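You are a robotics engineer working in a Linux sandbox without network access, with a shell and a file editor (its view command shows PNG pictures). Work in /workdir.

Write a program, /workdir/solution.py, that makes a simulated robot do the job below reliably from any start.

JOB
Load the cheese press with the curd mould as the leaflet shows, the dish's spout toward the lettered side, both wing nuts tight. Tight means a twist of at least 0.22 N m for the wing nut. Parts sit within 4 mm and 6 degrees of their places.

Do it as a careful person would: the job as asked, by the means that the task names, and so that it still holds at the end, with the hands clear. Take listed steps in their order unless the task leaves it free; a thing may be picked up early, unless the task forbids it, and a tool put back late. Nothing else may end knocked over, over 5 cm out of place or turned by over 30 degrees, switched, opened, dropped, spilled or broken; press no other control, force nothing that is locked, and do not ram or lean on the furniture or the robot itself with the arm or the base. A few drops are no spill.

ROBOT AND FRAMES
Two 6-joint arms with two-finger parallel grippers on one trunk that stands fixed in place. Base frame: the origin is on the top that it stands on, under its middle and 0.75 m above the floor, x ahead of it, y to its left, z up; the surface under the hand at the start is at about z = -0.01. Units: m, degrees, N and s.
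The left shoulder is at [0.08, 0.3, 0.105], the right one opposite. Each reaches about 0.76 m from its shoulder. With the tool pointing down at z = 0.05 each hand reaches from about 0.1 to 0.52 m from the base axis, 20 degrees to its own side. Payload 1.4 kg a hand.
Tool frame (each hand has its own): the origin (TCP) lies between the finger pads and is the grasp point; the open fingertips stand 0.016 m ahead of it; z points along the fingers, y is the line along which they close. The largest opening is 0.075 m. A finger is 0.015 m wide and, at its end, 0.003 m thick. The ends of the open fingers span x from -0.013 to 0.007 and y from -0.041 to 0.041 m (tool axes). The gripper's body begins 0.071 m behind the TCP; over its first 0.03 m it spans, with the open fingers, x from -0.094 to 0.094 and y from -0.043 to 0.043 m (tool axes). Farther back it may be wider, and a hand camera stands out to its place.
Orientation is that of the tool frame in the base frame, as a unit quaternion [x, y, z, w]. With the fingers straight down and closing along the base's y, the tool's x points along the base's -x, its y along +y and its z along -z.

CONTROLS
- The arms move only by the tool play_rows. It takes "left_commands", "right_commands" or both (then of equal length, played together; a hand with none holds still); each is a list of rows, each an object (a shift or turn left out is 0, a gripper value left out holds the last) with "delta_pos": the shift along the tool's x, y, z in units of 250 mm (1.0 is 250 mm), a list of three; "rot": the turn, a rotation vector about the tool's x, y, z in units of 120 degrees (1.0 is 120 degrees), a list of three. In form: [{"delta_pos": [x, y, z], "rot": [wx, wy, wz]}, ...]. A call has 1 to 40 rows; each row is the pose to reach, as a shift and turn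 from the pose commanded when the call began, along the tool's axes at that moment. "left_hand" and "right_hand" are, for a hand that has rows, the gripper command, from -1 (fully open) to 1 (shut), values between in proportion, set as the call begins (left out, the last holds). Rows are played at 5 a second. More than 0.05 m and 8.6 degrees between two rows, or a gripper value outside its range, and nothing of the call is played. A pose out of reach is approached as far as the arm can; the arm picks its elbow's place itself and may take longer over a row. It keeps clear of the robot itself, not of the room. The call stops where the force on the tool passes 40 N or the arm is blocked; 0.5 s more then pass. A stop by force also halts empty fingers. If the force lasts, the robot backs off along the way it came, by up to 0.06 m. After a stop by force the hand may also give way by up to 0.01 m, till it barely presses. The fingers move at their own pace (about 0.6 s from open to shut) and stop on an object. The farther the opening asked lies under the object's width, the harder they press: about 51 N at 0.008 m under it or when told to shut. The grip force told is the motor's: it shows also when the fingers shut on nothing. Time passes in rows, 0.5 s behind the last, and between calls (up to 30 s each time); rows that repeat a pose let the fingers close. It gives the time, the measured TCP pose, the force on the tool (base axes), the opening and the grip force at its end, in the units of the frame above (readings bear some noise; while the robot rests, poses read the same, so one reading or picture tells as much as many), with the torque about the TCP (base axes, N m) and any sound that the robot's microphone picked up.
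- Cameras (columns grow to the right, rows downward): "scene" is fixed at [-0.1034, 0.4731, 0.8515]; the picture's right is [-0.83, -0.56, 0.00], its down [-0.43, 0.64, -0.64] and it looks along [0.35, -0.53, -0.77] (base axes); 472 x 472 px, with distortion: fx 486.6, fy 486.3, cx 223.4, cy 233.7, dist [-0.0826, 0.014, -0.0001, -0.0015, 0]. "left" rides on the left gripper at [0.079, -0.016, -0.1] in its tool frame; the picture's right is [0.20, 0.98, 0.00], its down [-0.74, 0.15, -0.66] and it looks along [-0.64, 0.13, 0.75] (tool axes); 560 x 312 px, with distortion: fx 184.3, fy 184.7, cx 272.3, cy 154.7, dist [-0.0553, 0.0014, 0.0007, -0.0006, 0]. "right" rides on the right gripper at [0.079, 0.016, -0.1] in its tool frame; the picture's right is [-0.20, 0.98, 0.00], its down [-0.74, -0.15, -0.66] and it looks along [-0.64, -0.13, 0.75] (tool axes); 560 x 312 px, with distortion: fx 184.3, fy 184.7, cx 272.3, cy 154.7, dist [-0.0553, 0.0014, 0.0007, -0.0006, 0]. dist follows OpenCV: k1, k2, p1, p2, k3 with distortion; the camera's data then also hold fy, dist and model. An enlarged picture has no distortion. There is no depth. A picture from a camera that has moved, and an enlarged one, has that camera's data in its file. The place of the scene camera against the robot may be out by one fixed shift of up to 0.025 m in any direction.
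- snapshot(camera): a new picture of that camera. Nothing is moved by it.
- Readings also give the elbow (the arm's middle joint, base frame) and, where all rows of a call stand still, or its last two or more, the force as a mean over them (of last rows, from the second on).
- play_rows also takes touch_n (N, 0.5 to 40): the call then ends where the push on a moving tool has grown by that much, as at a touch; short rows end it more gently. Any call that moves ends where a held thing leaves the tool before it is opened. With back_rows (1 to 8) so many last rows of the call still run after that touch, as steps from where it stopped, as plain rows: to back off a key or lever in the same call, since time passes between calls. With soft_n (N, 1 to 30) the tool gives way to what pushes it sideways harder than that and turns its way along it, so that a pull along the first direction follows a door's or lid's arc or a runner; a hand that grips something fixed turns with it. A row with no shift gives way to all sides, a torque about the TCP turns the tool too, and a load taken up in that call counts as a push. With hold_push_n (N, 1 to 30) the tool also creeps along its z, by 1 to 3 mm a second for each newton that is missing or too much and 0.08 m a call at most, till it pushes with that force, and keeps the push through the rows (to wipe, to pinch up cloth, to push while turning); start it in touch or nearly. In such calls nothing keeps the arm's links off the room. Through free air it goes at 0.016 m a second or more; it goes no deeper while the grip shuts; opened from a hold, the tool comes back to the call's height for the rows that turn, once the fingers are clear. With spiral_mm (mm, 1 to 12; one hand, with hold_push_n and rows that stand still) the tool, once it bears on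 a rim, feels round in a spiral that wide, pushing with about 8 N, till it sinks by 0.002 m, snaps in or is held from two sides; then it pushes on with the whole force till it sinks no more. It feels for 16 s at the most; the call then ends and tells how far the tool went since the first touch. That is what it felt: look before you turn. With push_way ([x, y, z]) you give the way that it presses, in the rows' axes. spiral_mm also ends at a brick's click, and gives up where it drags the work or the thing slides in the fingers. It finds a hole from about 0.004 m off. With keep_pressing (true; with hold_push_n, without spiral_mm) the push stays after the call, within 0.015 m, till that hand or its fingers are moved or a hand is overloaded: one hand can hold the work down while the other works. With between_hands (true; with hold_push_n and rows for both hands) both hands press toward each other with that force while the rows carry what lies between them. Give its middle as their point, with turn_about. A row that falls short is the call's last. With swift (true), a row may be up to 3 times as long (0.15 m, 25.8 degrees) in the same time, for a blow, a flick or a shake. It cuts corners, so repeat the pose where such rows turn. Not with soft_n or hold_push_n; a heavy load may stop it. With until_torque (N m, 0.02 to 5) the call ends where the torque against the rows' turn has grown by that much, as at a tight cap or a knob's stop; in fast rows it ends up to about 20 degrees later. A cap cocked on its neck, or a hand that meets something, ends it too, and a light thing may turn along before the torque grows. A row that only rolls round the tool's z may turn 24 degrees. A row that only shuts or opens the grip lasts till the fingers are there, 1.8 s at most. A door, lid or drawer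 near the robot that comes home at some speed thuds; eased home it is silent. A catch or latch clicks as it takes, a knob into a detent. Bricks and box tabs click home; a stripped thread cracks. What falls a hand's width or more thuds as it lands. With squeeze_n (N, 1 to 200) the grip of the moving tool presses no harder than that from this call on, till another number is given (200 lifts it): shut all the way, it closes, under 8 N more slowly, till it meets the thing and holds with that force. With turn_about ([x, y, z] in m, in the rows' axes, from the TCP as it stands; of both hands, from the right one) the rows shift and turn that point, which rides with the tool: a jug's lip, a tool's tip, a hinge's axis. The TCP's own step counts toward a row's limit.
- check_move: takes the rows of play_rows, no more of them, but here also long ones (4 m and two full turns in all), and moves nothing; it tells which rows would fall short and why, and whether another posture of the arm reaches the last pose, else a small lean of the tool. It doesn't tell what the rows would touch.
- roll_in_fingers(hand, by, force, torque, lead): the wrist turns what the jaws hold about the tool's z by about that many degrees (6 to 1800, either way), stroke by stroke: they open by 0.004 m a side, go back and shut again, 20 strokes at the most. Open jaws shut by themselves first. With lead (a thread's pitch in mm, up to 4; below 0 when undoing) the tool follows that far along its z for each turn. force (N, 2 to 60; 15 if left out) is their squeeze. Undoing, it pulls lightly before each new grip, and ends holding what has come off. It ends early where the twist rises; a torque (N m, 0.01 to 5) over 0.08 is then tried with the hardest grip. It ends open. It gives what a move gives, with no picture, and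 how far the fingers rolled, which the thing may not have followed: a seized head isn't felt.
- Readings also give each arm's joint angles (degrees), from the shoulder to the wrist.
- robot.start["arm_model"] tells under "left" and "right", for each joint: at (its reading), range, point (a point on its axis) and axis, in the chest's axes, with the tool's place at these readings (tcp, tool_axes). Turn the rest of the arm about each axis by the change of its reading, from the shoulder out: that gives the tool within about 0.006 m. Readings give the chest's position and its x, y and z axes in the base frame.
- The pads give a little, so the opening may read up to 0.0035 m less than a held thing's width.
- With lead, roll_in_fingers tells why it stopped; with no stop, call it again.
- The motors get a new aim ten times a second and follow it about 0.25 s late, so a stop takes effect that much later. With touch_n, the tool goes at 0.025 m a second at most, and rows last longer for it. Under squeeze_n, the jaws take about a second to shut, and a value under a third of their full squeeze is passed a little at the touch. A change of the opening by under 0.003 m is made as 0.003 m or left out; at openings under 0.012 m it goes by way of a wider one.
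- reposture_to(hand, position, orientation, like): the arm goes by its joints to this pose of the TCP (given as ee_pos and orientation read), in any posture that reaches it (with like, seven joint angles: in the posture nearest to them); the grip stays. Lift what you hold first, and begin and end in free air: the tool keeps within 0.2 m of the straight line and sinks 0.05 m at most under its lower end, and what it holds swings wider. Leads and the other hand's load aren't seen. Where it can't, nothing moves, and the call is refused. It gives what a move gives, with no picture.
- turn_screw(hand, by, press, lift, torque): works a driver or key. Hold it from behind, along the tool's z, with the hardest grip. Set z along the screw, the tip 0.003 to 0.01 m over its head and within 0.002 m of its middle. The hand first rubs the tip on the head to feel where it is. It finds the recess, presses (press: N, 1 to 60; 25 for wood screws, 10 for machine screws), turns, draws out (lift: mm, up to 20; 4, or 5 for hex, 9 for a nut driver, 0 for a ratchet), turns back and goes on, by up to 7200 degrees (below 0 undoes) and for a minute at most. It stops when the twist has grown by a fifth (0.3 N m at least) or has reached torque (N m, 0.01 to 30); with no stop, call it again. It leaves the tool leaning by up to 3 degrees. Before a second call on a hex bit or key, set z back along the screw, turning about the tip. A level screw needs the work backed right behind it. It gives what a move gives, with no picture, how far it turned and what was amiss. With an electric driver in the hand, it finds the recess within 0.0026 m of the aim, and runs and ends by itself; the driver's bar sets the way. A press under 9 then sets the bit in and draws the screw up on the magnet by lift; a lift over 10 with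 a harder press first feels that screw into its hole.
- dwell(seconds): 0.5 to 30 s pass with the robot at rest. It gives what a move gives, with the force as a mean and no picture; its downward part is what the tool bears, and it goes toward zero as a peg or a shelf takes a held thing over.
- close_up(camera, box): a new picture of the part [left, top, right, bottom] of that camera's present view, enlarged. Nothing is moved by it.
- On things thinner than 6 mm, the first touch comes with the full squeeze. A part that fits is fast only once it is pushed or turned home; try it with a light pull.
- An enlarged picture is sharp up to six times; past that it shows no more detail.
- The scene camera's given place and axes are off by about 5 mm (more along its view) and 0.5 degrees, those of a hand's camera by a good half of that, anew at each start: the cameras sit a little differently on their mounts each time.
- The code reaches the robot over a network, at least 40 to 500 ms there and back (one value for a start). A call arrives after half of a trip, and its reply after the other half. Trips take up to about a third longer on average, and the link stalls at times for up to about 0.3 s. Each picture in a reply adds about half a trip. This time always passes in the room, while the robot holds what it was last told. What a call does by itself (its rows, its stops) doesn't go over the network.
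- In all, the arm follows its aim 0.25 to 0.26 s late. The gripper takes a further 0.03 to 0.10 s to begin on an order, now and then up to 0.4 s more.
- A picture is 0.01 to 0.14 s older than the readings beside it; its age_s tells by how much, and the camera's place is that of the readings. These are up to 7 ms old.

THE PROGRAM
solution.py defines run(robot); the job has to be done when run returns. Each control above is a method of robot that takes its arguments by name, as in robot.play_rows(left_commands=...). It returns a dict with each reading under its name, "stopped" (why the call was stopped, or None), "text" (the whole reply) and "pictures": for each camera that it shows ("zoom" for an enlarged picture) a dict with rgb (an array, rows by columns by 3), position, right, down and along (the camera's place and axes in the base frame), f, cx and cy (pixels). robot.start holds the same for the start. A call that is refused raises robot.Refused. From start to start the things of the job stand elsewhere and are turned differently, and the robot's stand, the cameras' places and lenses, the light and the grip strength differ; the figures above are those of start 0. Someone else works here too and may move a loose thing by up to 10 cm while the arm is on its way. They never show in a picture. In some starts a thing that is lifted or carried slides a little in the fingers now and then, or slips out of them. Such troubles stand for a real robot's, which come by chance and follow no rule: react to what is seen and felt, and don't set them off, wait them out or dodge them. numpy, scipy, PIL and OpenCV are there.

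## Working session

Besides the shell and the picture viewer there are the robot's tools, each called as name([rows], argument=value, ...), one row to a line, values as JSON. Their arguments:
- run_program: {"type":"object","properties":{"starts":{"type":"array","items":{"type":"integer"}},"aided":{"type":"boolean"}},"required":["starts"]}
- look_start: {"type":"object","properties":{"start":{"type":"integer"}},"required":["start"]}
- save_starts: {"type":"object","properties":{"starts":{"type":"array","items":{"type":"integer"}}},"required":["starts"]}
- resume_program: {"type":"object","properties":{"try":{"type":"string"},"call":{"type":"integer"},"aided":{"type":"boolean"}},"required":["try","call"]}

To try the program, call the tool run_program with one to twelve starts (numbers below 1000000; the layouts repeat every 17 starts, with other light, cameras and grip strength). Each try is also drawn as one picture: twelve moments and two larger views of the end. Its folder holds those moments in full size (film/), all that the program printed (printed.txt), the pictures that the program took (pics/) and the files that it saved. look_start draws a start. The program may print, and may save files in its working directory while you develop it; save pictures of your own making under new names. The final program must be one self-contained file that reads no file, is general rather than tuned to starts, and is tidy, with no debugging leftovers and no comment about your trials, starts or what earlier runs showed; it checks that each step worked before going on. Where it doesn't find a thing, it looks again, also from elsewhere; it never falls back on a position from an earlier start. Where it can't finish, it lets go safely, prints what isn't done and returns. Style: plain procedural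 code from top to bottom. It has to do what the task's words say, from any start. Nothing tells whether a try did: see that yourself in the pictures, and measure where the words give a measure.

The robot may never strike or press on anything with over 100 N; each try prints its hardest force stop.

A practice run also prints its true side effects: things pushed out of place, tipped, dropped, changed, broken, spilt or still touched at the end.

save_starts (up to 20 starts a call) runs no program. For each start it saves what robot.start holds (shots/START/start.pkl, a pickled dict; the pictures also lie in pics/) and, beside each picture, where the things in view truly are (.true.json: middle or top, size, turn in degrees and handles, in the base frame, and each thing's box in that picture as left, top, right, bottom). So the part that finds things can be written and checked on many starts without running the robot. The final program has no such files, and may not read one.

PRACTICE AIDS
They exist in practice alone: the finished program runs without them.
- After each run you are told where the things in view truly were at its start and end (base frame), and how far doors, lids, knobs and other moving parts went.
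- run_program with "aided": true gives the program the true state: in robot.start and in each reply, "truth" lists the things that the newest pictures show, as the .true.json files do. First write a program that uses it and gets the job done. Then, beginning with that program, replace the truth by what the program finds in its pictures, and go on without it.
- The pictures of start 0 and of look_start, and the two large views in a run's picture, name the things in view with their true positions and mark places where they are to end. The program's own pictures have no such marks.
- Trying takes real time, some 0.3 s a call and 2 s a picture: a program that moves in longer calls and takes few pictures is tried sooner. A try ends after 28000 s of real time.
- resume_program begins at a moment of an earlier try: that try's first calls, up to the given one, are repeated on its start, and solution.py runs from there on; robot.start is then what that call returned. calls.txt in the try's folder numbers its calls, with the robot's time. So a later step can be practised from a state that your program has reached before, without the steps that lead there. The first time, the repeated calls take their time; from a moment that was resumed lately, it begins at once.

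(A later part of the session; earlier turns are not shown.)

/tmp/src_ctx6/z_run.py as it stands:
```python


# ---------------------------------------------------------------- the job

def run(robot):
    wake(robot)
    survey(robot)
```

```bash
cd /workdir && cat src/j_handling.py
```

```text
# ---------------------------------------------------------------- taking

def observe(hand, name, slack, views, anew=False):
    """Corrects a resting thing's pose and the arm's errors by the hand's pictures; False if it doesn't show."""
    T, views = THINGS[name], [past_hand(hand, view) for view in views]
    fit, share, info = fit_part(views, name, T, seeming(hand, T, slack), anew)
    if not convincing(views, name, fit, share, expected=True):
        return False
    turned = gap(T, fit)[5]
    THINGS[name] = adopt(hand, nudged(T, np.r_[np.zeros(5), turned * (abs(turned) > 10)]), fit, info, slack)
    return True


def spot(robot, hand, name):
    """Looks at a loose part where it was last seen and around there; False if it isn't there."""
    T, on_table = THINGS[name], THINGS[name][2, 3] < 0.01 and tilt_of(THINGS[name]) < PROPPED
    THINGS[name] = upright(T, 0) if on_table else T
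    for across, yaw in ((0.002, 4), (0.012, 90)):
        slack = spread_of(across, *((0.0004, 0.2) if on_table else (0.001, 1)), 0 if kind_of(name) in ROUND else yaw)
        view = look_at(robot, hand, name, 0.004 + 2 * np.sqrt(np.trace(seeming(hand, T, slack)[:2, :2])))
        if observe(hand, name, slack, [view], anew=yaw > 10):
            return True
    return False


def bore_on_top(robot, hand):
    return bore_shows(look_at(robot, hand, 'block'), 'block', THINGS['block'] @ FALLEN['block-upturned'])


def gripping(hand):
    return ARMS[hand]['opening'] > 0.0008


def check_hold(robot, hand, views=()):
    """Fits the held part in the hand's pictures, as it may have shifted between the pads; False if that fails."""
    arm, here = ARMS[hand], tool(hand)
    name, T = arm['load'], here @ arm['hold']
    pads = here @ shift(z=0.008)
    J = np.kron(np.eye(2), here[:3, :3])
    J[:3, 3:] = np.radians(np.cross(here[:3, :3].T, T[:3, 3] - pads[:3, 3]).T)
    for doubt in (1, 2.5, 5) if gripping(hand) else ():
        cov = J @ np.diag((doubt * np.array([0.002, 0.0005, 0.002, 1.5, 3, 1.5])) ** 2) @ J.T
        cov[5, 5] += 10 ** 2 * (kind_of(name) == 'nut')
        guesses = [pads @ shift(z=0.002 * doubt * out) @ turn(y=2.5 * doubt * tip) @ inv(pads) @ T
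                   for out, tip in ((0, 1), (0, -1), (1, 0), (1, 1), (1, -1))]
        if doubt > 1 or not views:
            views = [look_at(robot, hand, name, 0.006 * doubt)]
        seen = [posed(hand, view) for view in views]
        fit, share, _ = fit_part(seen, name, T, cov, guesses=guesses)
        if convincing(seen, name, fit, share, expected=True):
            arm['hold'] = inv(here) @ fit
            return True
    return False


def shut_on(robot, hand, name, opening):
    """Shuts the jaws on the part; False if they are stopped, or have a nut by a wing's faces or its thin flange."""
    shut = jaws(robot, hand, 0)
    if kind_of(name) != 'nut':
        return shut
    if 0.017 < ARMS[hand]['opening'] < 0.03:
        jaws(robot, hand, opening)
        settle(robot, hand, shift(z=0.0025) @ tool(hand), tries=2)
        spot(robot, hand, name)
        shut = jaws(robot, hand, 0)
    return shut and (0.01 < ARMS[hand]['opening'] < 0.017 or ARMS[hand]['opening'] > 0.03)


def precarious(hand):
    """Whether the jaws have a nut's hub at the pads' edge, from where it would creep out."""
    arm = ARMS[hand]
    hub = carry(arm['hold'], (0, 0, 0.011))
    return kind_of(arm['load']) == 'nut' and arm['opening'] < 0.03 and abs(hub[0]) > 0.0035


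def take(robot, name, hand, G, opening):
    """Takes the part with the tool at G in its frame and lifts it; False if it has moved or didn't come along."""
    arm, was, top = ARMS[hand], THINGS[name], height_of(name)

    def gripped():
        return (THINGS[name] if tilt_of(was) > PROPPED else upright(THINGS[name])) @ G

    def above(tips):
        return shift(z=tips - carry(G, (0, 0, TIP))[2]) @ gripped()

    heights = max(0.11 - was[2, 3], top + 0.03), top + 0.016, top + 0.006
    travel(robot, hand, leaned(hand, above(heights[0]), room=4))
    arm['halt'] = None
    for tips in heights:
        if not spot(robot, hand, name):
            forget(name)
            return False
        if name == 'block' and name in LAST_SEEN and bore_on_top(robot, hand):
            THINGS['block-upturned'] = THINGS.pop(name)
            return False
        moved = gap(was, THINGS[name])
        if np.linalg.norm(moved[:2]) > 0.015 or abs(moved[5]) > 10:
            return False
        settle(robot, hand, above(tips), 0.003 + 0.03 * (tips - top), tries=2)
    glide(robot, hand, gripped(), 0.25, free=False)
    for _ in range(3):
        if arm['halt'] or settle(robot, hand, gripped(), 0.0012, tries=3) > 0.004:
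            arm['shunned'].append(angles(hand, gripped()))
            glide(robot, hand, above(top + 0.02))
            return False
        if not spot(robot, hand, name) or np.linalg.norm(gap(tool(hand), gripped())[:3]) < 0.0022:
            break
    if not shut_on(robot, hand, name, opening):
        arm['shunned'].append(arm['q'])
        jaws(robot, hand, opening)
        glide(robot, hand, above(top + 0.02))
        return False
    offset = inv(tool(hand)) @ THINGS[name]
    arm.update(load=name, hold=shift(y=inv(G)[1, 3] - offset[1, 3]) @ offset, release=opening, light=arm['sag'].copy())
    loosen(hand, 0.3)
    glide(robot, hand, shift(z=0.04) @ tool(hand), 0.3)
    if check_hold(robot, hand) and not precarious(hand):
        return True
    if gripping(hand):
        glide(robot, hand, was @ inv(offset), 0.3, free=False)
        arm['shunned'].append(arm['q'])
        let_go(robot, hand)
    return False


def let_go(robot, hand):
    """Opens the jaws and draws them up out of the part."""
    arm = ARMS[hand]
    name = arm['load']
    THINGS[name] = pose_of(name)
    jaws(robot, hand, arm['release'])
    arm.update(load=None, sag=arm['light'])
    loosen(hand, 0.3)
    rise = THINGS[name][2, 3] + height_of(name) + 0.018 - carry(tool(hand), (0, 0, TIP))[2]
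    glide(robot, hand, shift(z=rise) @ tool(hand), 0.3)


def holder(name):
    return next(hand for hand, arm in ARMS.items() if arm['load'] == name)


# ---------------------------------------------------------------- placing

def best_turn(hand, goal, turned, rise, skip=()):
    """The goal, turned in the way that suits the present hold best."""
    arm, goals = ARMS[hand], goal @ turns(2, turned)
    return turned[np.argmin(strain(hand, arm['load'], goals @ inv(arm['hold']), arm['release'], rise, skip))]


def marks_of(hand):
    """The points of the held part's foot that have to meet their places, in the tool's frame."""
    arm = ARMS[hand]
    return carry(arm['hold'], [(0, y, 0) for y in (RODS if arm['load'] == 'bar' else [0])])


def holding_at(hand, T):
    """The tool's pose that has the held part at T, tipped as far as the wrist needs."""
    return tool(hand, leaned(hand, T @ inv(ARMS[hand]['hold']), T[:3, 3]))


def set_down(robot, hand, goal):
    """Lowers the held part to the table at goal."""
    name = ARMS[hand]['load']
    if goal is None:
        raise Trouble(f'there is no free place for the {name}')
    goal = goal @ turn(z=best_turn(hand, goal, ALIKE[kind_of(name)], 0.03))
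    travel(robot, hand, angles(hand, holding_at(hand, shift(z=0.07) @ goal)))
    check_hold(robot, hand)
    settle(robot, hand, holding_at(hand, shift(z=0.012) @ goal), 0.004, marks_of(hand), 1)
    if not gripping(hand):
        raise Trouble(f'the {name} has slipped out')
    glide(robot, hand, holding_at(hand, shift(z=-0.004) @ goal), 0.1, free=False)
    let_go(robot, hand)
    THINGS[name] = upright(THINGS[name], 0)
    if tilt_of(goal) > 10:
        forget(name)


def rods_for(name):
    return RODS if name == 'bar' else [y for y, nut in zip(RODS, PARTS[5:]) if nut == name]


def in_sight(hand, T, points):
    """The share of the points that the hand's camera would see past the held part with the tool at T."""
    arm = ARMS[hand]
    view = dict(CAMERAS[hand], T=T @ arm['mount'])
    cover = [(fingers(arm['opening'])[1], T), (SHAPES[kind_of(arm['load'])], T @ arm['hold'])]
    return np.mean(in_picture(view, pixel(view, points), 10) & ~covered(cover, view['T'][:3, 3], points))


def lookout(hand, over):
    """Joint readings that hold the part at over, or beside it if it would hide the knob or rods that it goes on."""
    name = ARMS[hand]['load']
    rings = [ring(0.008, ROD_TOP, y=y) for y in rods_for(name)] + [ring(0.014, 0.113)] * (name == 'block')
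    if not rings:
        return angles(hand, holding_at(hand, over))
    points = carry(THINGS['press'], np.vstack(rings)[:, :3])
    steps = corners(np.arange(-5, 6) * 0.014, np.arange(-3, 4) * 0.02, [0])
    q = np.array([angles(hand, holding_at(hand, over @ shift(*step))) for step in steps])
    able = (spare(hand, q) > 2) & (arm_room(hand, q, solids(skip=[name])) > 0.015)
    seen = np.array([in_sight(hand, T, points) for T in tool(hand, q)])
    return q[np.argmax(able * (1 + seen) - 3 * np.linalg.norm(steps, axis=1))]


def sight_rod(robot, hand, y, views):
    """Corrects the arm's errors by a look at the bar, which shows how far off the rod's end is, then at that end."""
    press, bar, end = THINGS['press'], seat_of('bar'), THINGS['press'] @ shift(0, y, ROD_TOP)
    views = [past_hand(hand, view) for view in [look_at(robot, hand, 'bar'), *views]]
    fit, share, _ = best_fit(views, SHAPES['bar'], bar, spread_of(0.004, 0.004, 1, 1), hiders('bar', 'press'))
    if share > 0.4:
        press = shift(*gap(end, fit @ inv(bar) @ end)[:3]) @ press
        fit = refine(views, dict(SHAPES['press'], edges=rod_end(y)), press, spread_of(0.0007, 0.0007, 0, 0), 0.0015,
                     hiders('press'))[0]
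        loosen(hand, 0.3)
        adopt(hand, end, fit @ shift(0, y, ROD_TOP), np.linalg.inv(spread_of(0.0007, 0.0007, 1, 1)),
              spread_of(0.0002, 0.0002, 0.3, 0.3))


def sight_seat(robot, hand, press_too=True):
    """Looks at the held part, the press and what the part goes on."""
    name = ARMS[hand]['load']
    support = SEAT[kind_of(name)][0]
    views = [look_at(robot, hand, thing, 0.006) for thing in (name, support) if thing != 'press']
    for y in rods_for(name):
        rod = carry(THINGS['press'], rod_end(y)[:, :3])
        if in_sight(hand, tool(hand), rod) > 0.1:
            views.append(close_up(robot, hand, rod, 0.012))
    if not check_hold(robot, hand, views):
        raise Trouble(f'the {name} has slipped')
    if press_too:
        sight_press(robot, hand, views)
    if support != 'press':
        observe(hand, support, spread_of(0.0007, 0.0004, 0.3, 0), views)
    if kind_of(name) == 'nut':
        sight_rod(robot, hand, *rods_for(name), views)


def lifted(hand, seat):
    """How high the held part's foot still is above its seat."""
    return carry(tool(hand), marks_of(hand))[:, 2].max() - seat[2, 3]


def lower(robot, hand, seat, height):
    """Eases the held part toward so high above its seat, and gives how high it then is."""
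    ease(robot, hand, angles(hand, holding_at(hand, shift(z=height) @ seat)), free=False)
    return lifted(hand, seat)


def stir(robot, hand, seat, radius):
    """Rubs the held part lightly round its seat's mouth in a spiral, out and back, so that it drops in."""
    name = ARMS[hand]['load']
    T = upright(seat, pose_of(name)[2, 3] - 0.004)
    out = np.linspace(0.001, radius, int(radius / 0.00017))
    size, a = np.r_[out, out[::-1], 0], np.r_[out, out[::-1] + 0.0006, 0] * 2 * np.pi / 0.0012
    swing = np.degrees(size / ROD_Y) * 0.7 * np.sin(0.62 * a) * (name == 'bar')
    path = [angles(hand, holding_at(hand, nudged(T, np.r_[r * np.cos(b), r * np.sin(b), 0, 0, 0, w])))
            for r, b, w in zip(size, a, swing)]
    drive(robot, hand, path, free=False)


def line_up(robot, hand, turned, hover, press_too=True):
    """Brings the held part to hover just over its seat's mouth, turned by so much; gives the seat as last seen.

    Without press_too, the press is looked at only from beside the seat, where the part hides less of it.
    """
    name = ARMS[hand]['load']
    depth = SEAT[kind_of(name)][2]

    def over(height):
        return shift(z=depth + height) @ seat_of(name) @ turn(z=turned)

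    travel(robot, hand, lookout(hand, over(0.03)))
    sight_seat(robot, hand)
    if name in ('block', 'bar'):
        glide(robot, hand, tool(hand, lookout(hand, over(0.022))))
        sight_seat(robot, hand)
        glide(robot, hand, holding_at(hand, over(0.022)))
    settle(robot, hand, holding_at(hand, over(0.013)), 0.002, marks_of(hand), 2)
    for look in range(5):
        sight_seat(robot, hand, press_too)
        T = holding_at(hand, over(hover))
        miss = carry(tool(hand), marks_of(hand)) - carry(T, marks_of(hand))
        if np.linalg.norm(miss * (1, 1, 0.3), axis=1).max() < 0.0008 + 0.0002 * look:
            break
        if settle(robot, hand, T, 0.0008, marks_of(hand), 3) > 0.006:
            raise Trouble(f'the {name} cannot be brought over its place')
    return over(-depth)


def sink(robot, hand, seat, depth):
    """Lowers the held part into its seat's mouth, rubbing it about if it catches; False if it stays out."""
    lower(robot, hand, seat, depth - 0.007)
    for radius, dip in ((0.003, 0.003), (0.005, 0.002), (None, 0.001)):
        if depth > 0.01 and depth - 0.009 < lifted(hand, seat) < depth:
            lower(robot, hand, seat, depth - 0.013)
        if lifted(hand, seat) < depth - (0.009 if depth > 0.01 else dip):
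            return True
        if radius:
            stir(robot, hand, seat, radius)
    return False


def shift_bar(robot, hand, seat, depth):
    """Lines the bar up anew by the scene camera when it has caught on the rods' ends; False if that doesn't show it."""
    T = shift(z=depth - lifted(hand, seat)) @ pose_of('bar')
    views = [look_at(robot, 'scene', 'press', 0.02)]
    press = fit_press(views, spread_of(0.001, 0.001, 0.4, 0.3))[0]
    views = [look_at(robot, 'scene', 'bar', 0.015)]
    cov = spread_of(0.004, 0.0007, 0.7, 1.5)
    fit, share, info = fit_part(views, 'bar', press @ inv(THINGS['press']) @ T, cov)
    if share < 0.38 or np.trace(np.linalg.inv(np.linalg.inv(cov) + info)[:2, :2]) > 0.002 ** 2:
        return False
    ARMS[hand]['hold'] = inv(tool(hand)) @ THINGS['press'] @ inv(press) @ fit
    glide(robot, hand, shift(z=0.006) @ tool(hand), 0.2, free=False)
    return settle(robot, hand, holding_at(hand, shift(z=depth + 0.004) @ seat), 0.0008, marks_of(hand), 3) < 0.003


def place(robot, name):
    """Sets the held part on its seat, as near to the press's middle as that lets it go."""
    hand, depth = holder(name), SEAT[name][2]
    for attempt in range(4):
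        turned = best_turn(hand, seat_of(name), end_turns(name), depth + 0.006, ['mould'])
        seat = line_up(robot, hand, turned, 0.004, name != 'bar' or attempt % 2 == 0)
        # From over the seat, where the bar hides its rods, the press seems a little farther off than it is.
        eye = carry(inv(seat) @ tool(hand), ARMS[hand]['mount'][:3, 3])
        nearer = np.copysign(0.0015, eye[1]) if name == 'bar' and attempt % 2 == 0 else 0
        sunk = sink(robot, hand, seat @ shift(y=nearer), depth)
        if not sunk and name == 'bar' and shift_bar(robot, hand, seat, depth):
            sunk = sink(robot, hand, seat, depth)
        if sunk:
            home = shift(*THINGS['press'][:2, 3] - seat[:2, 3]) @ seat
            if depth > 0.01:
                glide(robot, hand, holding_at(hand, shift(z=0.006) @ home), 0.15, free=False)
                for height in (0.003, -0.001):
                    lower(robot, hand, home, height)
            if lifted(hand, home) < 0.012:
                return let_go(robot, hand)
        glide(robot, hand, holding_at(hand, shift(z=depth + 0.03) @ seat), 0.2)
    raise Trouble(f'the {name} does not go into its place')


def shows_seated(robot, hand, name):
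    """Whether the hand's camera shows the part in its place."""
    seat = seat_of(name)
    seat = seat @ turn(z=min(ALIKE[name], key=lambda a: abs(wrap(yaw_of(inv(seat) @ THINGS[name]) - a))))
    views = [look_at(robot, hand, name)]
    sight_press(robot, hand, views)
    for guess in (upright(THINGS[name], seat[2, 3]), seat, THINGS[name]):
        THINGS[name] = guess
        if observe(hand, name, spread_of(0.002, 0.001, 0.8, 0 if name in ROUND else 2), views):
            off = gap(seat, THINGS[name])
            play = 0.0045 if name in ('mould', 'follower') else 0.003  # the block draws these two to the middle
            return (np.linalg.norm(THINGS[name][:2, 3] - THINGS['press'][:2, 3]) < play and off[2] < 0.0025
                    and np.linalg.norm(off[3:5]) < (1.5 if name == 'dish' else 2.5)
                    and (name in ROUND or abs(off[5]) < 3)
                    and (name != 'dish' or spout_shows([posed(hand, views[0])], THINGS[name])))
    return False


def seated(robot, name):
    """Whether the part shows in its place, from where the hand at work is or else from elsewhere."""
    middle = THINGS['press'][:2, 3]
    hand = min(HANDS, key=lambda hand: (ARMS[hand]['parked'], np.linalg.norm(ARMS[hand]['foot'] - middle)))
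    tried = [ARMS[hand]['q']]
    while not shows_seated(robot, hand, name):
        if len(tried) == 3 or not go_look(robot, hand, skin(name, seat_of(name))[:, :3], avoid=tried):
            return False
        tried.append(ARMS[hand]['q'])
    return True


def in_the_way(name):
    """A loose part that stands where this one has to go, or None."""
    body = skin(kind_of(name), seat_of(name))[:, :3]
    for other in PARTS:
        if other in THINGS and other not in PLACED + [name]:
            bulk = [(THINGS[other] @ frame, *sizes) for frame, *sizes in BULK[kind_of(other)]]
            if distance(body, bulk).min() < 0.006:
                return other
    return None


def next_move(name):
    """The part to take next (a fallen one, one in this one's way, or itself), its stopover or None, and the grip."""
    fallen = next((thing for thing in THINGS if kind_of(thing) in FALLEN), None)
    moved = fallen or in_the_way(name) or name
    grip = best_grip(name, seat_of(name), end_turns(name), True) if moved == name else [np.inf]
    strained, aside = raised(moved) if fallen else stopover(moved) if grip[0] > 5.5 else (np.inf, None)
    if strained + 2.5 < grip[0]:
        grip = best_grip(moved, aside, ALIKE[kind_of(moved)], False)
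    else:
        aside = None
    if grip[0] > 40:
        if not at_seat(moved):
            forget(moved)
        raise Trouble(f'the {moved} is out of reach')
    return moved, aside, grip[1:]


def permitted(robot, hand, T):
    """Whether the robot, which keeps its distance from itself, would bring the tool down to T with room to spare."""
    park(robot, other_than(hand))
    way = route(hand, leaned(hand, shift(z=0.1) @ T, room=4))
    if way is None:
        return False
    around = [leaned(hand, shift(*step) @ T) for step in corners((-0.005, 0.005), (-0.005, 0.005), [0])]
    path = np.vstack([way[::len(way) // 34 + 1], way[-1], around])
    return 'fall short' not in robot.check_move(**rows_for(hand, in_range(hand, path)))['text']


def get(robot, name):
    """Takes the part in a grip that suits its seat, or first moves it or what is in its way; True once it is held."""
    for _ in range(25):
        moved, aside, (hand, G, opening) = next_move(name)
        bearings_taken(robot, hand)
        jaws(robot, hand, opening)
        if permitted(robot, hand, THINGS[moved] @ G):
            taken = take(robot, moved, hand, G, opening)
            if taken and aside is not None:
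                set_down(robot, hand, aside)
            return taken and aside is None
        ARMS[hand]['shunned'].append(angles(hand, THINGS[moved] @ G))
    raise Trouble(f'the {name} cannot be got at')


def tip_up(robot):
    """Stands the lying mould on its foot by pushing the top of its rim over with one pad, which leans under it."""
    name = 'mould-lying'
    if distance(carry(THINGS[name], [(-0.0825, 0, 0.02)]), solids(skip=[name, 'table']))[0] < 0.015:
        raise Lost('the mould has fallen over, with no room to stand it up')
    arc = [carry(shift(-0.045) @ turn(y=-angle), (0.08, 0, 0.085)) for angle in range(0, 46, 5)]
    rim = np.array([shift(*point) for point in (arc[0] + (0.03, 0, 0.04), arc[0] + (0.02, 0, 0), *arc)])
    leans = corners(range(10, 41, 5), range(-30, 31, 10), (-25, 0, 25))
    paths = np.array([rim @ turn(y=a) @ turn(x=b) @ turn(z=c) @ shift(-WIDEST / 2, 0, -0.018) @ turn(z=side)
                      @ leaning(0) for side in (90, -90) for a, b, c in leans])
    poor = np.tile(np.sum(((leans - (25, 0, 0)) / (10, 25, 30)) ** 2, 1), 2)
    totals = {hand: strain(hand, name, THINGS[name] @ paths[:, 1:6:2], WIDEST, 0).max(1) + poor for hand in HANDS}
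    hand = min(HANDS, key=lambda hand: totals[hand].min())
    path, was = paths[np.argmin(totals[hand])], THINGS[name]
    if totals[hand].min() > 40:
        raise Lost('the mould has rolled out of reach')
    bearings_taken(robot, hand)
    jaws(robot, hand, WIDEST)
    travel(robot, hand, leaned(hand, was @ path[0], room=4))
    if spot(robot, hand, name) and abs(gap(was, THINGS[name])[5]) < 10:
        for T in path[:2]:
            settle(robot, hand, THINGS[name] @ T, 0.002, tries=2)
        drive(robot, hand, [leaned(hand, THINGS[name] @ T) for T in path[2:]], 0.15, free=False)
        glide(robot, hand, shift(z=0.03) @ tool(hand), 0.15)
    THINGS['mould'] = THINGS.pop(name) @ shift(-0.0825)
    park(robot, hand)
    forget('mould')


def stuck(robot, hand):
    """Whether the held part stays in its seat against a gentle pull."""
    T = pose_of(ARMS[hand]['load'])
    if not at_seat(ARMS[hand]['load']) or lower(robot, hand, T, 0.011) > 0.004:
        return False
    lower(robot, hand, T, 0)
    return True


def empty_hands(robot):
    """After a mishap: sets down what a hand still holds, and forgets the place of what it has lost."""
    for hand, arm in ARMS.items():
        name = arm['load']
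        if name and gripping(hand) and not stuck(robot, hand):
            arm['shunned'].append(arm['q'])
            elsewhere = THINGS[name][2, 3] > 0.01 or name in LAST_SEEN
            set_down(robot, hand, (stopover if name in PARTS else raised)(name)[1] if elsewhere else THINGS[name])
        elif at_seat(name):
            let_go(robot, hand)
        elif name:
            forget(name)
            arm.update(load=None, sag=arm['light'])
            park(robot, hand)


def bring(robot, name, put, check):
    """Takes the part and has put() set it in its place, over again until check() finds it there."""
    why = f'the {name} does not sit right'
    for _ in range(16):
        try:
            empty_hands(robot)
            find(robot)
            if at_seat(name) and check(robot, name):
                return PLACED.append(name)
            if 'mould-lying' in THINGS:
                tip_up(robot)
            elif not missing() and get(robot, name):
                put(robot, name)
        except Lost:
            raise
        except (Trouble, robot.Refused) as trouble:
            why = trouble
    raise Trouble(why)
```

run_program(starts=[105,106,107,108,109,110,111,112,113,114,115,116])

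```text
start 105: the program ran to its end; ended at 1318 s after 558 calls; force stops 0; side effects: none; picture: runs/049_start105/film.png
truly, at the start (base frame, m): whey dish middle [0.345, 0.063, 0.008], turned -79.0 degrees; curd mould middle [0.397, -0.259, 0.038], turned -1.0 degrees; follower plate middle [0.423, -0.554, 0.012], turned -107.0 degrees; pressure block middle [0.381, -0.451, 0.023], turned 60.0 degrees; press bar middle [0.029, -0.546, 0.007], turned -89.0 degrees; wing nut middle [0.367, -0.7, 0.01], turned 50.0 degrees; wing nut middle [0.182, -0.682, 0.01], turned 103.0 degrees
truly, at the end (base frame, m): whey dish middle [0.255, -0.287, 0.036], turned -89.0 degrees; curd mould middle [0.268, -0.287, 0.069], turned 61.0 degrees; follower plate middle [0.269, -0.288, 0.097], turned -105.0 degrees; pressure block middle [0.269, -0.287, 0.116], turned 132.0 degrees; press bar middle [0.269, -0.287, 0.15], turned 91.0 degrees; wing nut middle [0.27, -0.382, 0.171], turned -19.0 degrees; wing nut middle [0.269, -0.192, 0.171], turned 5.0 degrees

start 106: the program ran to its end; ended at 1635 s after 607 calls; force stops 0; side effects: none; picture: runs/049_start106/film.png
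truly, at the start (base frame, m): whey dish middle [0.278, 0.055, 0.007], turned -131.0 degrees; curd mould middle [0.167, -0.159, 0.037], turned -108.0 degrees; follower plate middle [0.471, -0.394, 0.011], turned 101.0 degrees; pressure block middle [0.163, -0.571, 0.022], turned 123.0 degrees; press bar middle [0.224, -0.468, 0.006], turned -5.0 degrees; wing nut middle [0.429, -0.191, 0.009], turned 112.0 degrees; wing nut middle [0.434, -0.576, 0.009], turned 146.0 degrees
truly, at the end (base frame, m): whey dish middle [0.312, -0.253, 0.035], turned -84.0 degrees; curd mould middle [0.328, -0.252, 0.068], turned -143.0 degrees; follower plate middle [0.327, -0.253, 0.096], turned 33.0 degrees; pressure block middle [0.328, -0.252, 0.115], turned -121.0 degrees; press bar middle [0.327, -0.252, 0.149], turned -84.0 degrees; wing nut middle [0.338, -0.346, 0.17], turned -178.0 degrees; wing nut middle [0.317, -0.157, 0.17], turned -6.0 degrees

start 107: the program ran to its end; ended at 1598 s after 627 calls; force stops 0; side effects: none; picture: runs/049_start107/film.png
truly, at the start (base frame, m): whey dish middle [0.176, 0.524, 0.005], turned 10.0 degrees; curd mould middle [0.41, 0.303, 0.035], turned 160.0 degrees; follower plate middle [0.041, 0.109, 0.009], turned 34.0 degrees; pressure block middle [0.203, 0.071, 0.02], turned -91.0 degrees; press bar middle [0.337, -0.072, 0.004], turned 55.0 degrees; wing nut middle [0.348, 0.134, 0.006], turned 21.0 degrees; cheese press leaflet middle [0.611, 0.364, 0.127], turned -90.0 degrees
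truly, at the end (base frame, m): whey dish middle [0.264, 0.31, 0.033], turned -97.0 degrees; curd mould middle [0.278, 0.308, 0.066], turned -130.0 degrees; follower plate middle [0.279, 0.308, 0.094], turned 37.0 degrees; pressure block middle [0.279, 0.308, 0.113], turned -29.0 degrees; press bar middle [0.278, 0.308, 0.146], turned -97.0 degrees; wing nut middle [0.267, 0.214, 0.167], turned -176.0 degrees; wing nut middle [0.29, 0.403, 0.167], turned 142.0 degrees

start 108: the program ran to its end; ended at 1739 s after 654 calls; force stops 0; side effects: none; picture: runs/049_start108/film.png
truly, at the start (base frame, m): whey dish middle [0.147, -0.069, 0.007], turned -71.0 degrees; curd mould middle [0.38, 0.159, 0.037], turned 143.0 degrees; follower plate middle [0.306, -0.33, 0.011], turned -6.0 degrees; pressure block middle [0.411, -0.24, 0.022], turned -104.0 degrees; press bar middle [0.115, -0.509, 0.006], turned 43.0 degrees; wing nut middle [0.429, -0.129, 0.009], turned -135.0 degrees; wing nut middle [0.155, -0.194, 0.009], turned -38.0 degrees; cheese press leaflet middle [0.643, -0.129, 0.13], turned -103.0 degrees
truly, at the end (base frame, m): whey dish middle [0.287, -0.109, 0.035], turned -94.0 degrees; curd mould middle [0.301, -0.109, 0.068], turned 139.0 degrees; follower plate middle [0.3, -0.11, 0.096], turned 39.0 degrees; pressure block middle [0.301, -0.109, 0.115], turned -89.0 degrees; press bar middle [0.301, -0.111, 0.149], turned -94.0 degrees; wing nut middle [0.295, -0.205, 0.17], turned 32.0 degrees; wing nut middle [0.309, -0.016, 0.17], turned -21.0 degrees

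start 109: the program ran to its end; ended at 1862 s after 656 calls; force stops 1, the hardest at 40 N; side effects: none; picture: runs/049_start109/film.png
truly, at the start (base frame, m): whey dish middle [0.169, 0.162, 0.003], turned 117.0 degrees; curd mould middle [0.147, -0.024, 0.033], turned -171.0 degrees; follower plate middle [0.427, -0.233, 0.007], turned 83.0 degrees; pressure block middle [0.141, -0.406, 0.018], turned 8.0 degrees; press bar middle [0.517, -0.414, 0.002], turned 166.0 degrees; wing nut middle [0.106, -0.16, 0.005], turned -55.0 degrees; wing nut middle [0.174, -0.18, 0.005], turned -103.0 degrees; cheese press leaflet middle [0.629, -0.056, 0.126], turned -85.0 degrees
truly, at the end (base frame, m): whey dish middle [0.294, -0.094, 0.031], turned -87.0 degrees; curd mould middle [0.309, -0.093, 0.064], turned -148.0 degrees; follower plate middle [0.308, -0.094, 0.092], turned 87.0 degrees; pressure block middle [0.309, -0.094, 0.111], turned 45.0 degrees; press bar middle [0.307, -0.093, 0.145], turned -87.0 degrees; wing nut middle [0.313, -0.188, 0.166], turned -159.0 degrees; wing nut middle [0.304, 0.001, 0.166], turned 67.0 degrees

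start 110: the program ran to its end; ended at 1721 s after 616 calls; force stops 0; side effects: none; picture: runs/049_start110/film.png
truly, at the start (base frame, m): whey dish middle [0.238, 0.382, 0.007], turned 161.0 degrees; curd mould middle [0.437, 0.265, 0.037], turned -158.0 degrees; follower plate middle [0.23, -0.205, 0.011], turned -38.0 degrees; pressure block middle [0.217, -0.102, 0.022], turned -134.0 degrees; press bar middle [0.425, -0.319, 0.006], turned 77.0 degrees; wing nut middle [0.19, -0.002, 0.008], turned -180.0 degrees; wing nut middle [0.303, -0.308, 0.008], turned -160.0 degrees; cheese press leaflet middle [0.661, 0.024, 0.129], turned -96.0 degrees
truly, at the end (base frame, m): whey dish middle [0.287, 0.078, 0.035], turned -92.0 degrees; curd mould middle [0.302, 0.077, 0.068], turned 168.0 degrees; follower plate middle [0.302, 0.078, 0.095], turned 52.0 degrees; pressure block middle [0.302, 0.079, 0.114], turned -86.0 degrees; press bar middle [0.301, 0.078, 0.148], turned 89.0 degrees; wing nut middle [0.304, 0.174, 0.169], turned -82.0 degrees; wing nut middle [0.299, -0.016, 0.169], turned 21.0 degrees

start 111: the program ran to its end; ended at 1482 s after 571 calls; force stops 0; side effects: none; picture: runs/049_start111/film.png
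truly, at the start (base frame, m): whey dish middle [0.268, 0.385, 0.007], turned -104.0 degrees; curd mould middle [0.404, 0.231, 0.037], turned -8.0 degrees; follower plate middle [0.158, 0.162, 0.011], turned -61.0 degrees; pressure block middle [0.452, -0.141, 0.022], turned -19.0 degrees; press bar middle [0.398, -0.293, 0.006], turned -138.0 degrees; wing nut middle [0.32, -0.112, 0.008], turned 109.0 degrees; wing nut middle [0.137, -0.003, 0.008], turned 156.0 degrees; cheese press leaflet middle [0.602, 0.217, 0.129], turned -76.0 degrees
truly, at the end (base frame, m): whey dish middle [0.28, 0.111, 0.035], turned -83.0 degrees; curd mould middle [0.294, 0.114, 0.068], turned -101.0 degrees; follower plate middle [0.294, 0.114, 0.096], turned 35.0 degrees; pressure block middle [0.295, 0.114, 0.115], turned 78.0 degrees; press bar middle [0.294, 0.115, 0.149], turned -84.0 degrees; wing nut middle [0.285, 0.208, 0.169], turned -76.0 degrees; wing nut middle [0.305, 0.019, 0.169], turned -107.0 degrees

start 112: the program ran to its end; ended at 1744 s after 647 calls; force stops 0; side effects: none; picture: runs/049_start112/film.png
truly, at the start (base frame, m): whey dish middle [0.211, 0.182, 0.003], turned 31.0 degrees; curd mould middle [0.435, 0.044, 0.033], turned 29.0 degrees; follower plate middle [0.094, -0.158, 0.007], turned -70.0 degrees; pressure block middle [0.201, -0.037, 0.018], turned -2.0 degrees; press bar middle [0.329, -0.345, 0.002], turned -83.0 degrees; wing nut middle [0.158, -0.314, 0.005], turned 110.0 degrees; wing nut middle [0.479, -0.12, 0.005], turned 137.0 degrees; cheese press leaflet middle [0.661, -0.038, 0.126], turned -98.0 degrees
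truly, at the end (base frame, m): whey dish middle [0.283, -0.042, 0.031], turned -94.0 degrees; curd mould middle [0.297, -0.042, 0.064], turned 5.0 degrees; follower plate middle [0.297, -0.041, 0.092], turned 49.0 degrees; pressure block middle [0.298, -0.041, 0.111], turned -125.0 degrees; press bar middle [0.299, -0.043, 0.145], turned 86.0 degrees; wing nut middle [0.305, 0.051, 0.165], turned 70.0 degrees; wing nut middle [0.293, -0.139, 0.166], turned 35.0 degrees

start 113: the program ran to its end; ended at 1824 s after 696 calls; force stops 0; side effects: none; picture: runs/049_start113/film.png
truly, at the start (base frame, m): whey dish middle [0.296, 0.28, 0.0], turned -126.0 degrees; curd mould middle [0.151, 0.051, 0.03], turned 113.0 degrees; follower plate middle [0.13, -0.117, 0.004], turned -88.0 degrees; pressure block middle [0.332, -0.166, 0.015], turned 48.0 degrees; press bar middle [0.465, -0.113, -0.001], turned 62.0 degrees; wing nut middle [0.208, -0.378, 0.002], turned -30.0 degrees; wing nut middle [0.265, -0.231, 0.002], turned 80.0 degrees; cheese press leaflet middle [0.662, 0.064, 0.123], turned -92.0 degrees
truly, at the end (base frame, m): whey dish middle [0.29, 0.024, 0.028], turned -90.0 degrees; curd mould middle [0.305, 0.025, 0.061], turned 142.0 degrees; follower plate middle [0.304, 0.025, 0.089], turned 6.0 degrees; pressure block middle [0.303, 0.025, 0.108], turned 47.0 degrees; press bar middle [0.303, 0.024, 0.142], turned 89.0 degrees; wing nut middle [0.303, -0.071, 0.163], turned -15.0 degrees; wing nut middle [0.304, 0.119, 0.163], turned 178.0 degrees

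start 114: the program ran to its end; ended at 1510 s after 570 calls; force stops 0; side effects: none; picture: runs/049_start114/film.png
truly, at the start (base frame, m): whey dish middle [0.257, 0.326, 0.005], turned -132.0 degrees; curd mould middle [0.432, 0.342, 0.035], turned -54.0 degrees; follower plate middle [0.221, -0.193, 0.009], turned 62.0 degrees; pressure block middle [0.469, -0.024, 0.02], turned -56.0 degrees; press bar middle [0.263, -0.34, 0.004], turned 14.0 degrees; wing nut middle [0.383, -0.253, 0.006], turned 179.0 degrees; cheese press leaflet middle [0.641, 0.103, 0.127], turned -94.0 degrees
truly, at the end (base frame, m): whey dish middle [0.281, 0.055, 0.033], turned -91.0 degrees; curd mould middle [0.297, 0.056, 0.066], turned -108.0 degrees; follower plate middle [0.296, 0.056, 0.094], turned -8.0 degrees; pressure block middle [0.295, 0.057, 0.113], turned -27.0 degrees; press bar middle [0.294, 0.056, 0.147], turned 89.0 degrees; wing nut middle [0.296, 0.15, 0.167], turned 121.0 degrees; wing nut middle [0.294, -0.04, 0.167], turned 44.0 degrees

start 115: the program ran to its end; ended at 1876 s after 665 calls; force stops 0; side effects: none; picture: runs/049_start115/film.png
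truly, at the start (base frame, m): whey dish middle [0.331, 0.332, 0.003], turned -107.0 degrees; curd mould middle [0.161, 0.111, 0.033], turned -86.0 degrees; follower plate middle [0.465, 0.102, 0.007], turned 107.0 degrees; pressure block middle [0.43, -0.315, 0.018], turned -12.0 degrees; press bar middle [0.421, -0.119, 0.002], turned 95.0 degrees; wing nut middle [0.064, -0.147, 0.005], turned -165.0 degrees; wing nut middle [0.321, -0.222, 0.005], turned 47.0 degrees; cheese press leaflet middle [0.659, 0.11, 0.126], turned -89.0 degrees
truly, at the end (base frame, m): whey dish middle [0.294, 0.036, 0.031], turned -88.0 degrees; curd mould middle [0.309, 0.037, 0.064], turned 174.0 degrees; follower plate middle [0.308, 0.037, 0.092], turned 141.0 degrees; pressure block middle [0.307, 0.037, 0.111], turned 90.0 degrees; press bar middle [0.307, 0.038, 0.145], turned 92.0 degrees; wing nut middle [0.306, 0.132, 0.165], turned 69.0 degrees; wing nut middle [0.311, -0.058, 0.166], turned -123.0 degrees

start 116: the program ran to its end; ended at 2178 s after 728 calls; force stops 0; side effects: none; picture: runs/049_start116/film.png
truly, at the start (base frame, m): whey dish middle [0.407, 0.375, 0.005], turned 44.0 degrees; curd mould middle [0.403, 0.202, 0.035], turned 90.0 degrees; follower plate middle [0.416, -0.012, 0.009], turned 60.0 degrees; pressure block middle [0.032, -0.123, 0.02], turned 11.0 degrees; press bar middle [0.255, -0.346, 0.004], turned -4.0 degrees; wing nut middle [0.193, -0.18, 0.007], turned -123.0 degrees; wing nut middle [0.392, -0.185, 0.007], turned 37.0 degrees; cheese press leaflet middle [0.624, -0.076, 0.128], turned -87.0 degrees
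truly, at the end (base frame, m): whey dish middle [0.29, 0.015, 0.033], turned -92.0 degrees; curd mould middle [0.305, 0.015, 0.066], turned 60.0 degrees; follower plate middle [0.305, 0.014, 0.094], turned -14.0 degrees; pressure block middle [0.306, 0.014, 0.113], turned 39.0 degrees; press bar middle [0.305, 0.012, 0.147], turned 88.0 degrees; wing nut middle [0.308, 0.108, 0.168], turned 83.0 degrees; wing nut middle [0.302, -0.082, 0.168], turned -125.0 degrees
```

```bash
cd /workdir && cp solution.py /tmp/final_v3.py && for d in runs/049_*; do echo "== $d: $(wc -c < $d/printed.txt) bytes printed"; cat $d/printed.txt | head -3; done; ls runs/049_start105 runs/049_start105/film; tail -30 runs/049_start105/calls.txt | cut -c1-220
```

```text
== runs/049_start105: 0 bytes printed
== runs/049_start106: 0 bytes printed
== runs/049_start107: 0 bytes printed
== runs/049_start108: 0 bytes printed
== runs/049_start109: 0 bytes printed
== runs/049_start110: 0 bytes printed
== runs/049_start111: 0 bytes printed
== runs/049_start112: 0 bytes printed
== runs/049_start113: 0 bytes printed
== runs/049_start114: 0 bytes printed
== runs/049_start115: 0 bytes printed
== runs/049_start116: 0 bytes printed
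runs/049_start105:
calls.txt
film
film.png
pics
printed.txt
solution.py

runs/049_start105/film:
00_0s.png
01_41s.png
02_84s.png
03_137s.png
04_206s.png
05_293s.png
06_420s.png
07_594s.png
08_823s.png
09_963s.png
10_1129s.png
11_1318s.png
529 1271.5 s play_rows
530 1272.7 s play_rows
531 1273.9 s play_rows
532 1275.1 s play_rows
533 1277.1 s play_rows
534 1277.2 s close_up
535 1279.1 s play_rows
536 1280.3 s play_rows
537 1285.4 s play_rows
538 1285.5 s close_up
539 1285.7 s close_up
540 1288.2 s play_rows
541 1290.2 s play_rows
542 1290.3 s close_up
543 1292.3 s play_rows
544 1293.3 s play_rows
545 1294.5 s play_rows
546 1295.7 s play_rows
547 1296.9 s play_rows
548 1298.1 s play_rows
549 1299.3 s play_rows
550 1300.3 s play_rows
551 1301.4 s play_rows
552 1302.4 s play_rows
553 1303.4 s play_rows
554 1305.0 s play_rows
555 1305.1 s close_up
556 1307.0 s play_rows
557 1315.7 s play_rows
558 1317.5 s play_rows
```

```bash
cd /workdir && cat src/k_screwing.py src/z_run.py
```

```text
# ---------------------------------------------------------------- the wing nuts

PITCH = 0.00125
BITE = 0.0016  # how far a nut drops over its rod's end before the thread takes
RUN_DOWN = 360 * (ROD_TOP - BITE - BAR_TOP) / PITCH  # degrees from there to the level bar
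TURNED = {}  # how many degrees each nut has gone since
CLEAR_OF_WINGS = 0.06
ASKEW = 32  # degrees by which the wings may stand off the jaws' faces while these grip the hub
# Twists in N m as read, with the wrist's friction of up to 0.15 in them.
SNUG, TIGHT, AMPLE = 0.25, 0.40, 0.50


def start_thread(robot, name):
    """Sets the held nut on its rod and turns it till a pull doesn't take it off."""
    hand = holder(name)
    arm, TURNED[name] = ARMS[hand], 0.0
    for radius in (0.002, 0.004, 0.005, 0.006):
        found = strain(hand, name, seat_of(name) @ turns(2, ANY_TURN) @ inv(arm['hold']), arm['release'], 0.004)
        _, half, middle = min((worst - half / 10, half, middle) for half in (30, 40, 50)
                              for worst, middle in zip(over_swing(found, half), ANY_TURN))
        seat = line_up(robot, hand, middle + half, 0.005, press_too=False)
        # A rod's end that is met lower than it seemed to be lies farther along the line of sight.
        sight = seat[:3, 3] - (tool(hand) @ arm['mount'])[:3, 3]
        seat = shift(*sight / sight[2] * min(lower(robot, hand, seat, -0.005) + 0.002, 0)) @ seat
        stir(robot, hand, seat, radius)
        pressed = upright(seat, pose_of(name)[2, 3] - 0.005)
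        swing = [pressed @ turn(z=-angle) for angle in range(0, 2 * half + 1, 5)]
        drive(robot, hand, [angles(hand, holding_at(hand, T)) for T in swing], free=False)
        down = lifted(hand, swing[-1])
        if lower(robot, hand, swing[-1], down + 0.011) < down + 0.004:
            lower(robot, hand, upright(pose_of(name)), 0)
            return let_go(robot, hand)
        glide(robot, hand, holding_at(hand, shift(z=0.03) @ swing[-1]))
    raise Trouble(f'the {name} does not take on its thread')


def on_rod(robot, hand, name, press_too=False):
    """Finds how the nut sits on its rod; False if it doesn't show there."""
    views = [look_at(robot, hand, name, 0.012)]
    if press_too:
        sight_press(robot, hand, views)
    for slack, anew in ((spread_of(0.0002, 0.0005, 0.3, 90), False), (spread_of(0.0005, 0.002, 0.3, 90), True)):
        height = np.clip(THINGS[name][2, 3], ROD_TOP - 0.015, ROD_TOP)
        THINGS[name] = shift(*seat_of(name)[:2, 3], height) @ turn(z=yaw_of(THINGS[name]))
        if observe(hand, name, slack, views, anew):
            return True
    return not press_too and on_rod(robot, hand, name, True)


def best_stroke(name, short):
    """The hand that turns the nut most easily, its tool's lean, and the middle and half width of its strokes.

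    A short stroke begins square to two flats of the hub, best to those where the fingers come next to the wings.
    """
    leans, middles, choices = np.arange(-35, 36, 5.0), yaw_of(THINGS[name]) + ANY_TURN, []
    tools = shift(*seat_of(name)[:2, 3], THINGS[name][2, 3] + 0.006) @ turns(2, middles)[:, None] @ leaning(leans)
    for hand in HANDS:
        found = strain(hand, name, tools, CLEAR_OF_WINGS, 0.003, ['bar', 'press']) + (leans / 25) ** 2
        for half in (10, 20) if short else (40, 50, 60):
            poor = [{160: 0, 30: 1.5}.get((a + half) % 180, np.inf) if short else 0 for a in ANY_TURN]
            total = over_swing(found, half) - half / 5 + np.c_[poor]
            m, n = np.unravel_index(np.argmin(total), total.shape)
            choices.append((total[m, n], hand, leans[n], middles[m], half))
    return min(choices)[1:]


def over_nut(name, stroke, angle, rise=0.0):
    """Joint readings with the jaws at the nut's hub or so high above, at that angle of the stroke."""
    hand, lean, middle, _ = stroke
    foot = THINGS[name][:3, 3]
    return leaned(hand, shift(*foot + (0.006 + rise) * UP) @ turn(z=middle + angle) @ leaning(lean), foot, 2.0)


def reach_nut(robot, name, short=False):
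    """Takes the better hand over the nut and gives its stroke; None if the nut doesn't show on its rod."""
    bearings_taken(robot, best_stroke(name, short)[0])
    stroke = best_stroke(name, short)
    hand, half = stroke[0], stroke[3]
    jaws(robot, hand, CLEAR_OF_WINGS)
    for angle in (0, min(half, 30), -min(half, 30)):
        travel(robot, hand, over_nut(name, stroke, angle, 0.035))
        if on_rod(robot, hand, name, True):
            return stroke
    return None


def twist(hand):
    return NOW[hand + '_wrist_torque'][2]


def leave_nut(robot, hand, name):
    jaws(robot, hand, CLEAR_OF_WINGS)
    on_rod(robot, hand, name)
    glide(robot, hand, shift(z=0.04) @ tool(hand))


def screw_down(robot, name, stroke, most):
    """Turns the nut by its hub, stroke by stroke, by so many degrees; True if it came to resist before that."""
    hand, lean, middle, half = stroke

    def swung():
        return wrap(yaw_of(tool(hand) @ inv(leaning(lean))) - middle)

    def wings():
        return yaw_of(THINGS[name]) - middle

    def swing(to, rise=0.0):
        steps = np.linspace(swung(), to, int(abs(to - swung()) / 7.2) + 2)[1:]
        return [over_nut(name, stroke, angle, rise) for angle in steps]

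    turned, snug, rise = 0.0, False, 0.03
    for _ in range(int(most / 50) + 5):
        were = wings()
        trailing = (were - half + ASKEW) % 180
        first = half if trailing < 195 - 2 * half else half + trailing - 180
        drive(robot, hand, swing(first, rise), 1.45, wait=3, **jaws_at(hand, CLEAR_OF_WINGS))
        if rise:
            glide(robot, hand, tool(hand, over_nut(name, stroke, first)), 0.25)
        seen, rise = on_rod(robot, hand, name), 0.0
        slip = wrap(2 * (wings() - were)) / 2
        turned -= slip
        if not seen or turned > most - 10:
            break
        if abs(slip) > 15:
            continue
        settle(robot, hand, tool(hand, over_nut(name, stroke, first)), 0.0025, tries=2)
        before, askew = swung(), wrap(2 * (wings() - swung())) / 2
        path = swing(max(-half, first - most + turned), -0.001)
        snug = not drive(robot, hand, path, 1.45, False, 5, until_torque=0.35, **jaws_at(hand, 0)) or twist(hand) > SNUG
        # The shutting jaws square the nut to the nearest flats of its eight-sided hub.
        gone = before - swung() + (askew - np.copysign(22.5, askew)) * (ARMS[hand]['opening'] < 0.02)
        turned += gone
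        THINGS[name] = THINGS[name] @ shift(z=-PITCH * gone / 360) @ turn(z=-gone)
        if snug or turned > most - 10:
            break
    TURNED[name] += turned
    leave_nut(robot, hand, name)
    return snug


def pair_nuts():
    """Gives each nut the rod that it is more easily brought to."""
    one, other = PARTS[5:]
    totals = []
    for _ in range(2):
        totals.append(sum(min(best_grip(name, seat_of(name), ANY_TURN, True)[0], 9) for name in (one, other)))
        THINGS[one], THINGS[other] = THINGS[other], THINGS[one]
    if totals[1] < totals[0]:
        THINGS[one], THINGS[other] = THINGS[other], THINGS[one]


def run_down(robot, name):
    """Turns the first nut down to the level bar's top, the second till it is snug; False if it isn't on its rod."""
    goal, balks = RUN_DOWN + (900 if name == PARTS[-1] else -150), 0
    for _ in range(8):
        stroke, before = reach_nut(robot, name), TURNED.setdefault(name, 0.0)
        if stroke is None:
            forget(name)
            return False
        snug = screw_down(robot, name, stroke, goal - before)
        balks = balks + 1 if snug and TURNED[name] < before + 45 else 0
        if TURNED[name] > goal - 30 or snug and TURNED[name] > RUN_DOWN - 300 or balks == 3:
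            return True
    raise Trouble(f'the {name} does not run down its thread')


def nip(robot, name):
    """Turns the nut on in short steps till it is amply tight or the stroke ends; gives the greatest twist."""
    for _ in range(3):
        were = yaw_of(THINGS[name])
        stroke = reach_nut(robot, name, short=True)
        slip = wrap(2 * (yaw_of(THINGS[name]) - were)) / 2
        if stroke and abs(slip) < 7:
            break
    else:
        raise Trouble(f'the {name} does not show on its rod')
    hand, half, most = stroke[0], stroke[3], 0.0
    drive(robot, hand, [over_nut(name, stroke, slip + half, 0.03)])
    glide(robot, hand, tool(hand, over_nut(name, stroke, slip + half)), 0.25)
    on_rod(robot, hand, name)
    settle(robot, hand, tool(hand, over_nut(name, stroke, slip + half)), 0.002, tries=2)
    jaws(robot, hand, 0)
    for angle in range(half - 4, -half - 1, -4):
        drive(robot, hand, [over_nut(name, stroke, slip + angle, -0.001)], free=False)
        most = max(most, twist(hand))
        if most > AMPLE:
            break
    leave_nut(robot, hand, name)
    return most


def tighten(robot):
    """Tightens the nuts by turns, since each loads or eases the other, till three in a row were tight."""
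    firm, why = 0, 'the nuts do not get tight'
    for name in PARTS[5:] * 8:
        try:
            most = nip(robot, name)
            stroke = most < SNUG and reach_nut(robot, name)
            if stroke:
                screw_down(robot, name, stroke, 540)
        except (Trouble, robot.Refused) as trouble:
            most, why = 0.0, trouble
        firm = firm + 1 if most > TIGHT else 0
        if firm == 3:
            break
    else:
        raise Trouble(why)
    for name in PARTS[5:]:
        if THINGS[name][2, 3] > ROD_TOP - BITE - 0.002 and TURNED[name] < RUN_DOWN / 2:
            raise Trouble(f'the {name} is stuck above the bar')


# ---------------------------------------------------------------- the job

def put_down_here(robot, hand):
    """Lowers what the hand holds straight down till it rests on something, and lets go."""
    name = ARMS[hand]['load']
    body, obstacles = skin(kind_of(name), pose_of(name))[:, :3], solids(skip=[name])
    drop = next(z for z in np.arange(0, 1, 0.002) if distance(body - z * UP, obstacles).min() <= 0)
    glide(robot, hand, shift(z=-drop) @ tool(hand), 0.15, free=False)
    let_go(robot, hand)


def withdraw(robot):
    """Sets down what is still held and takes the hands clear."""
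    with suppress(Trouble, robot.Refused):
        empty_hands(robot)
    for hand in sorted(HANDS, key=lambda hand: ARMS[hand]['load'] is None):
        with suppress(Trouble, robot.Refused):
            if ARMS[hand]['load']:
                put_down_here(robot, hand)
            park(robot, hand)


def run(robot):
    wake(robot)
    try:
        survey(robot)
        for name in PARTS[:5]:
            bring(robot, name, place, seated)
        pair_nuts()
        for name in PARTS[5:]:
            bring(robot, name, start_thread, run_down)
        tighten(robot)
    except Exception as trouble:
        undone = [f'placing the {name}' for name in PARTS if name not in PLACED] + ['tightening the nuts']
        print(f'Stopped, because {trouble}. Not done: {", ".join(undone)}.')
    withdraw(robot)
```

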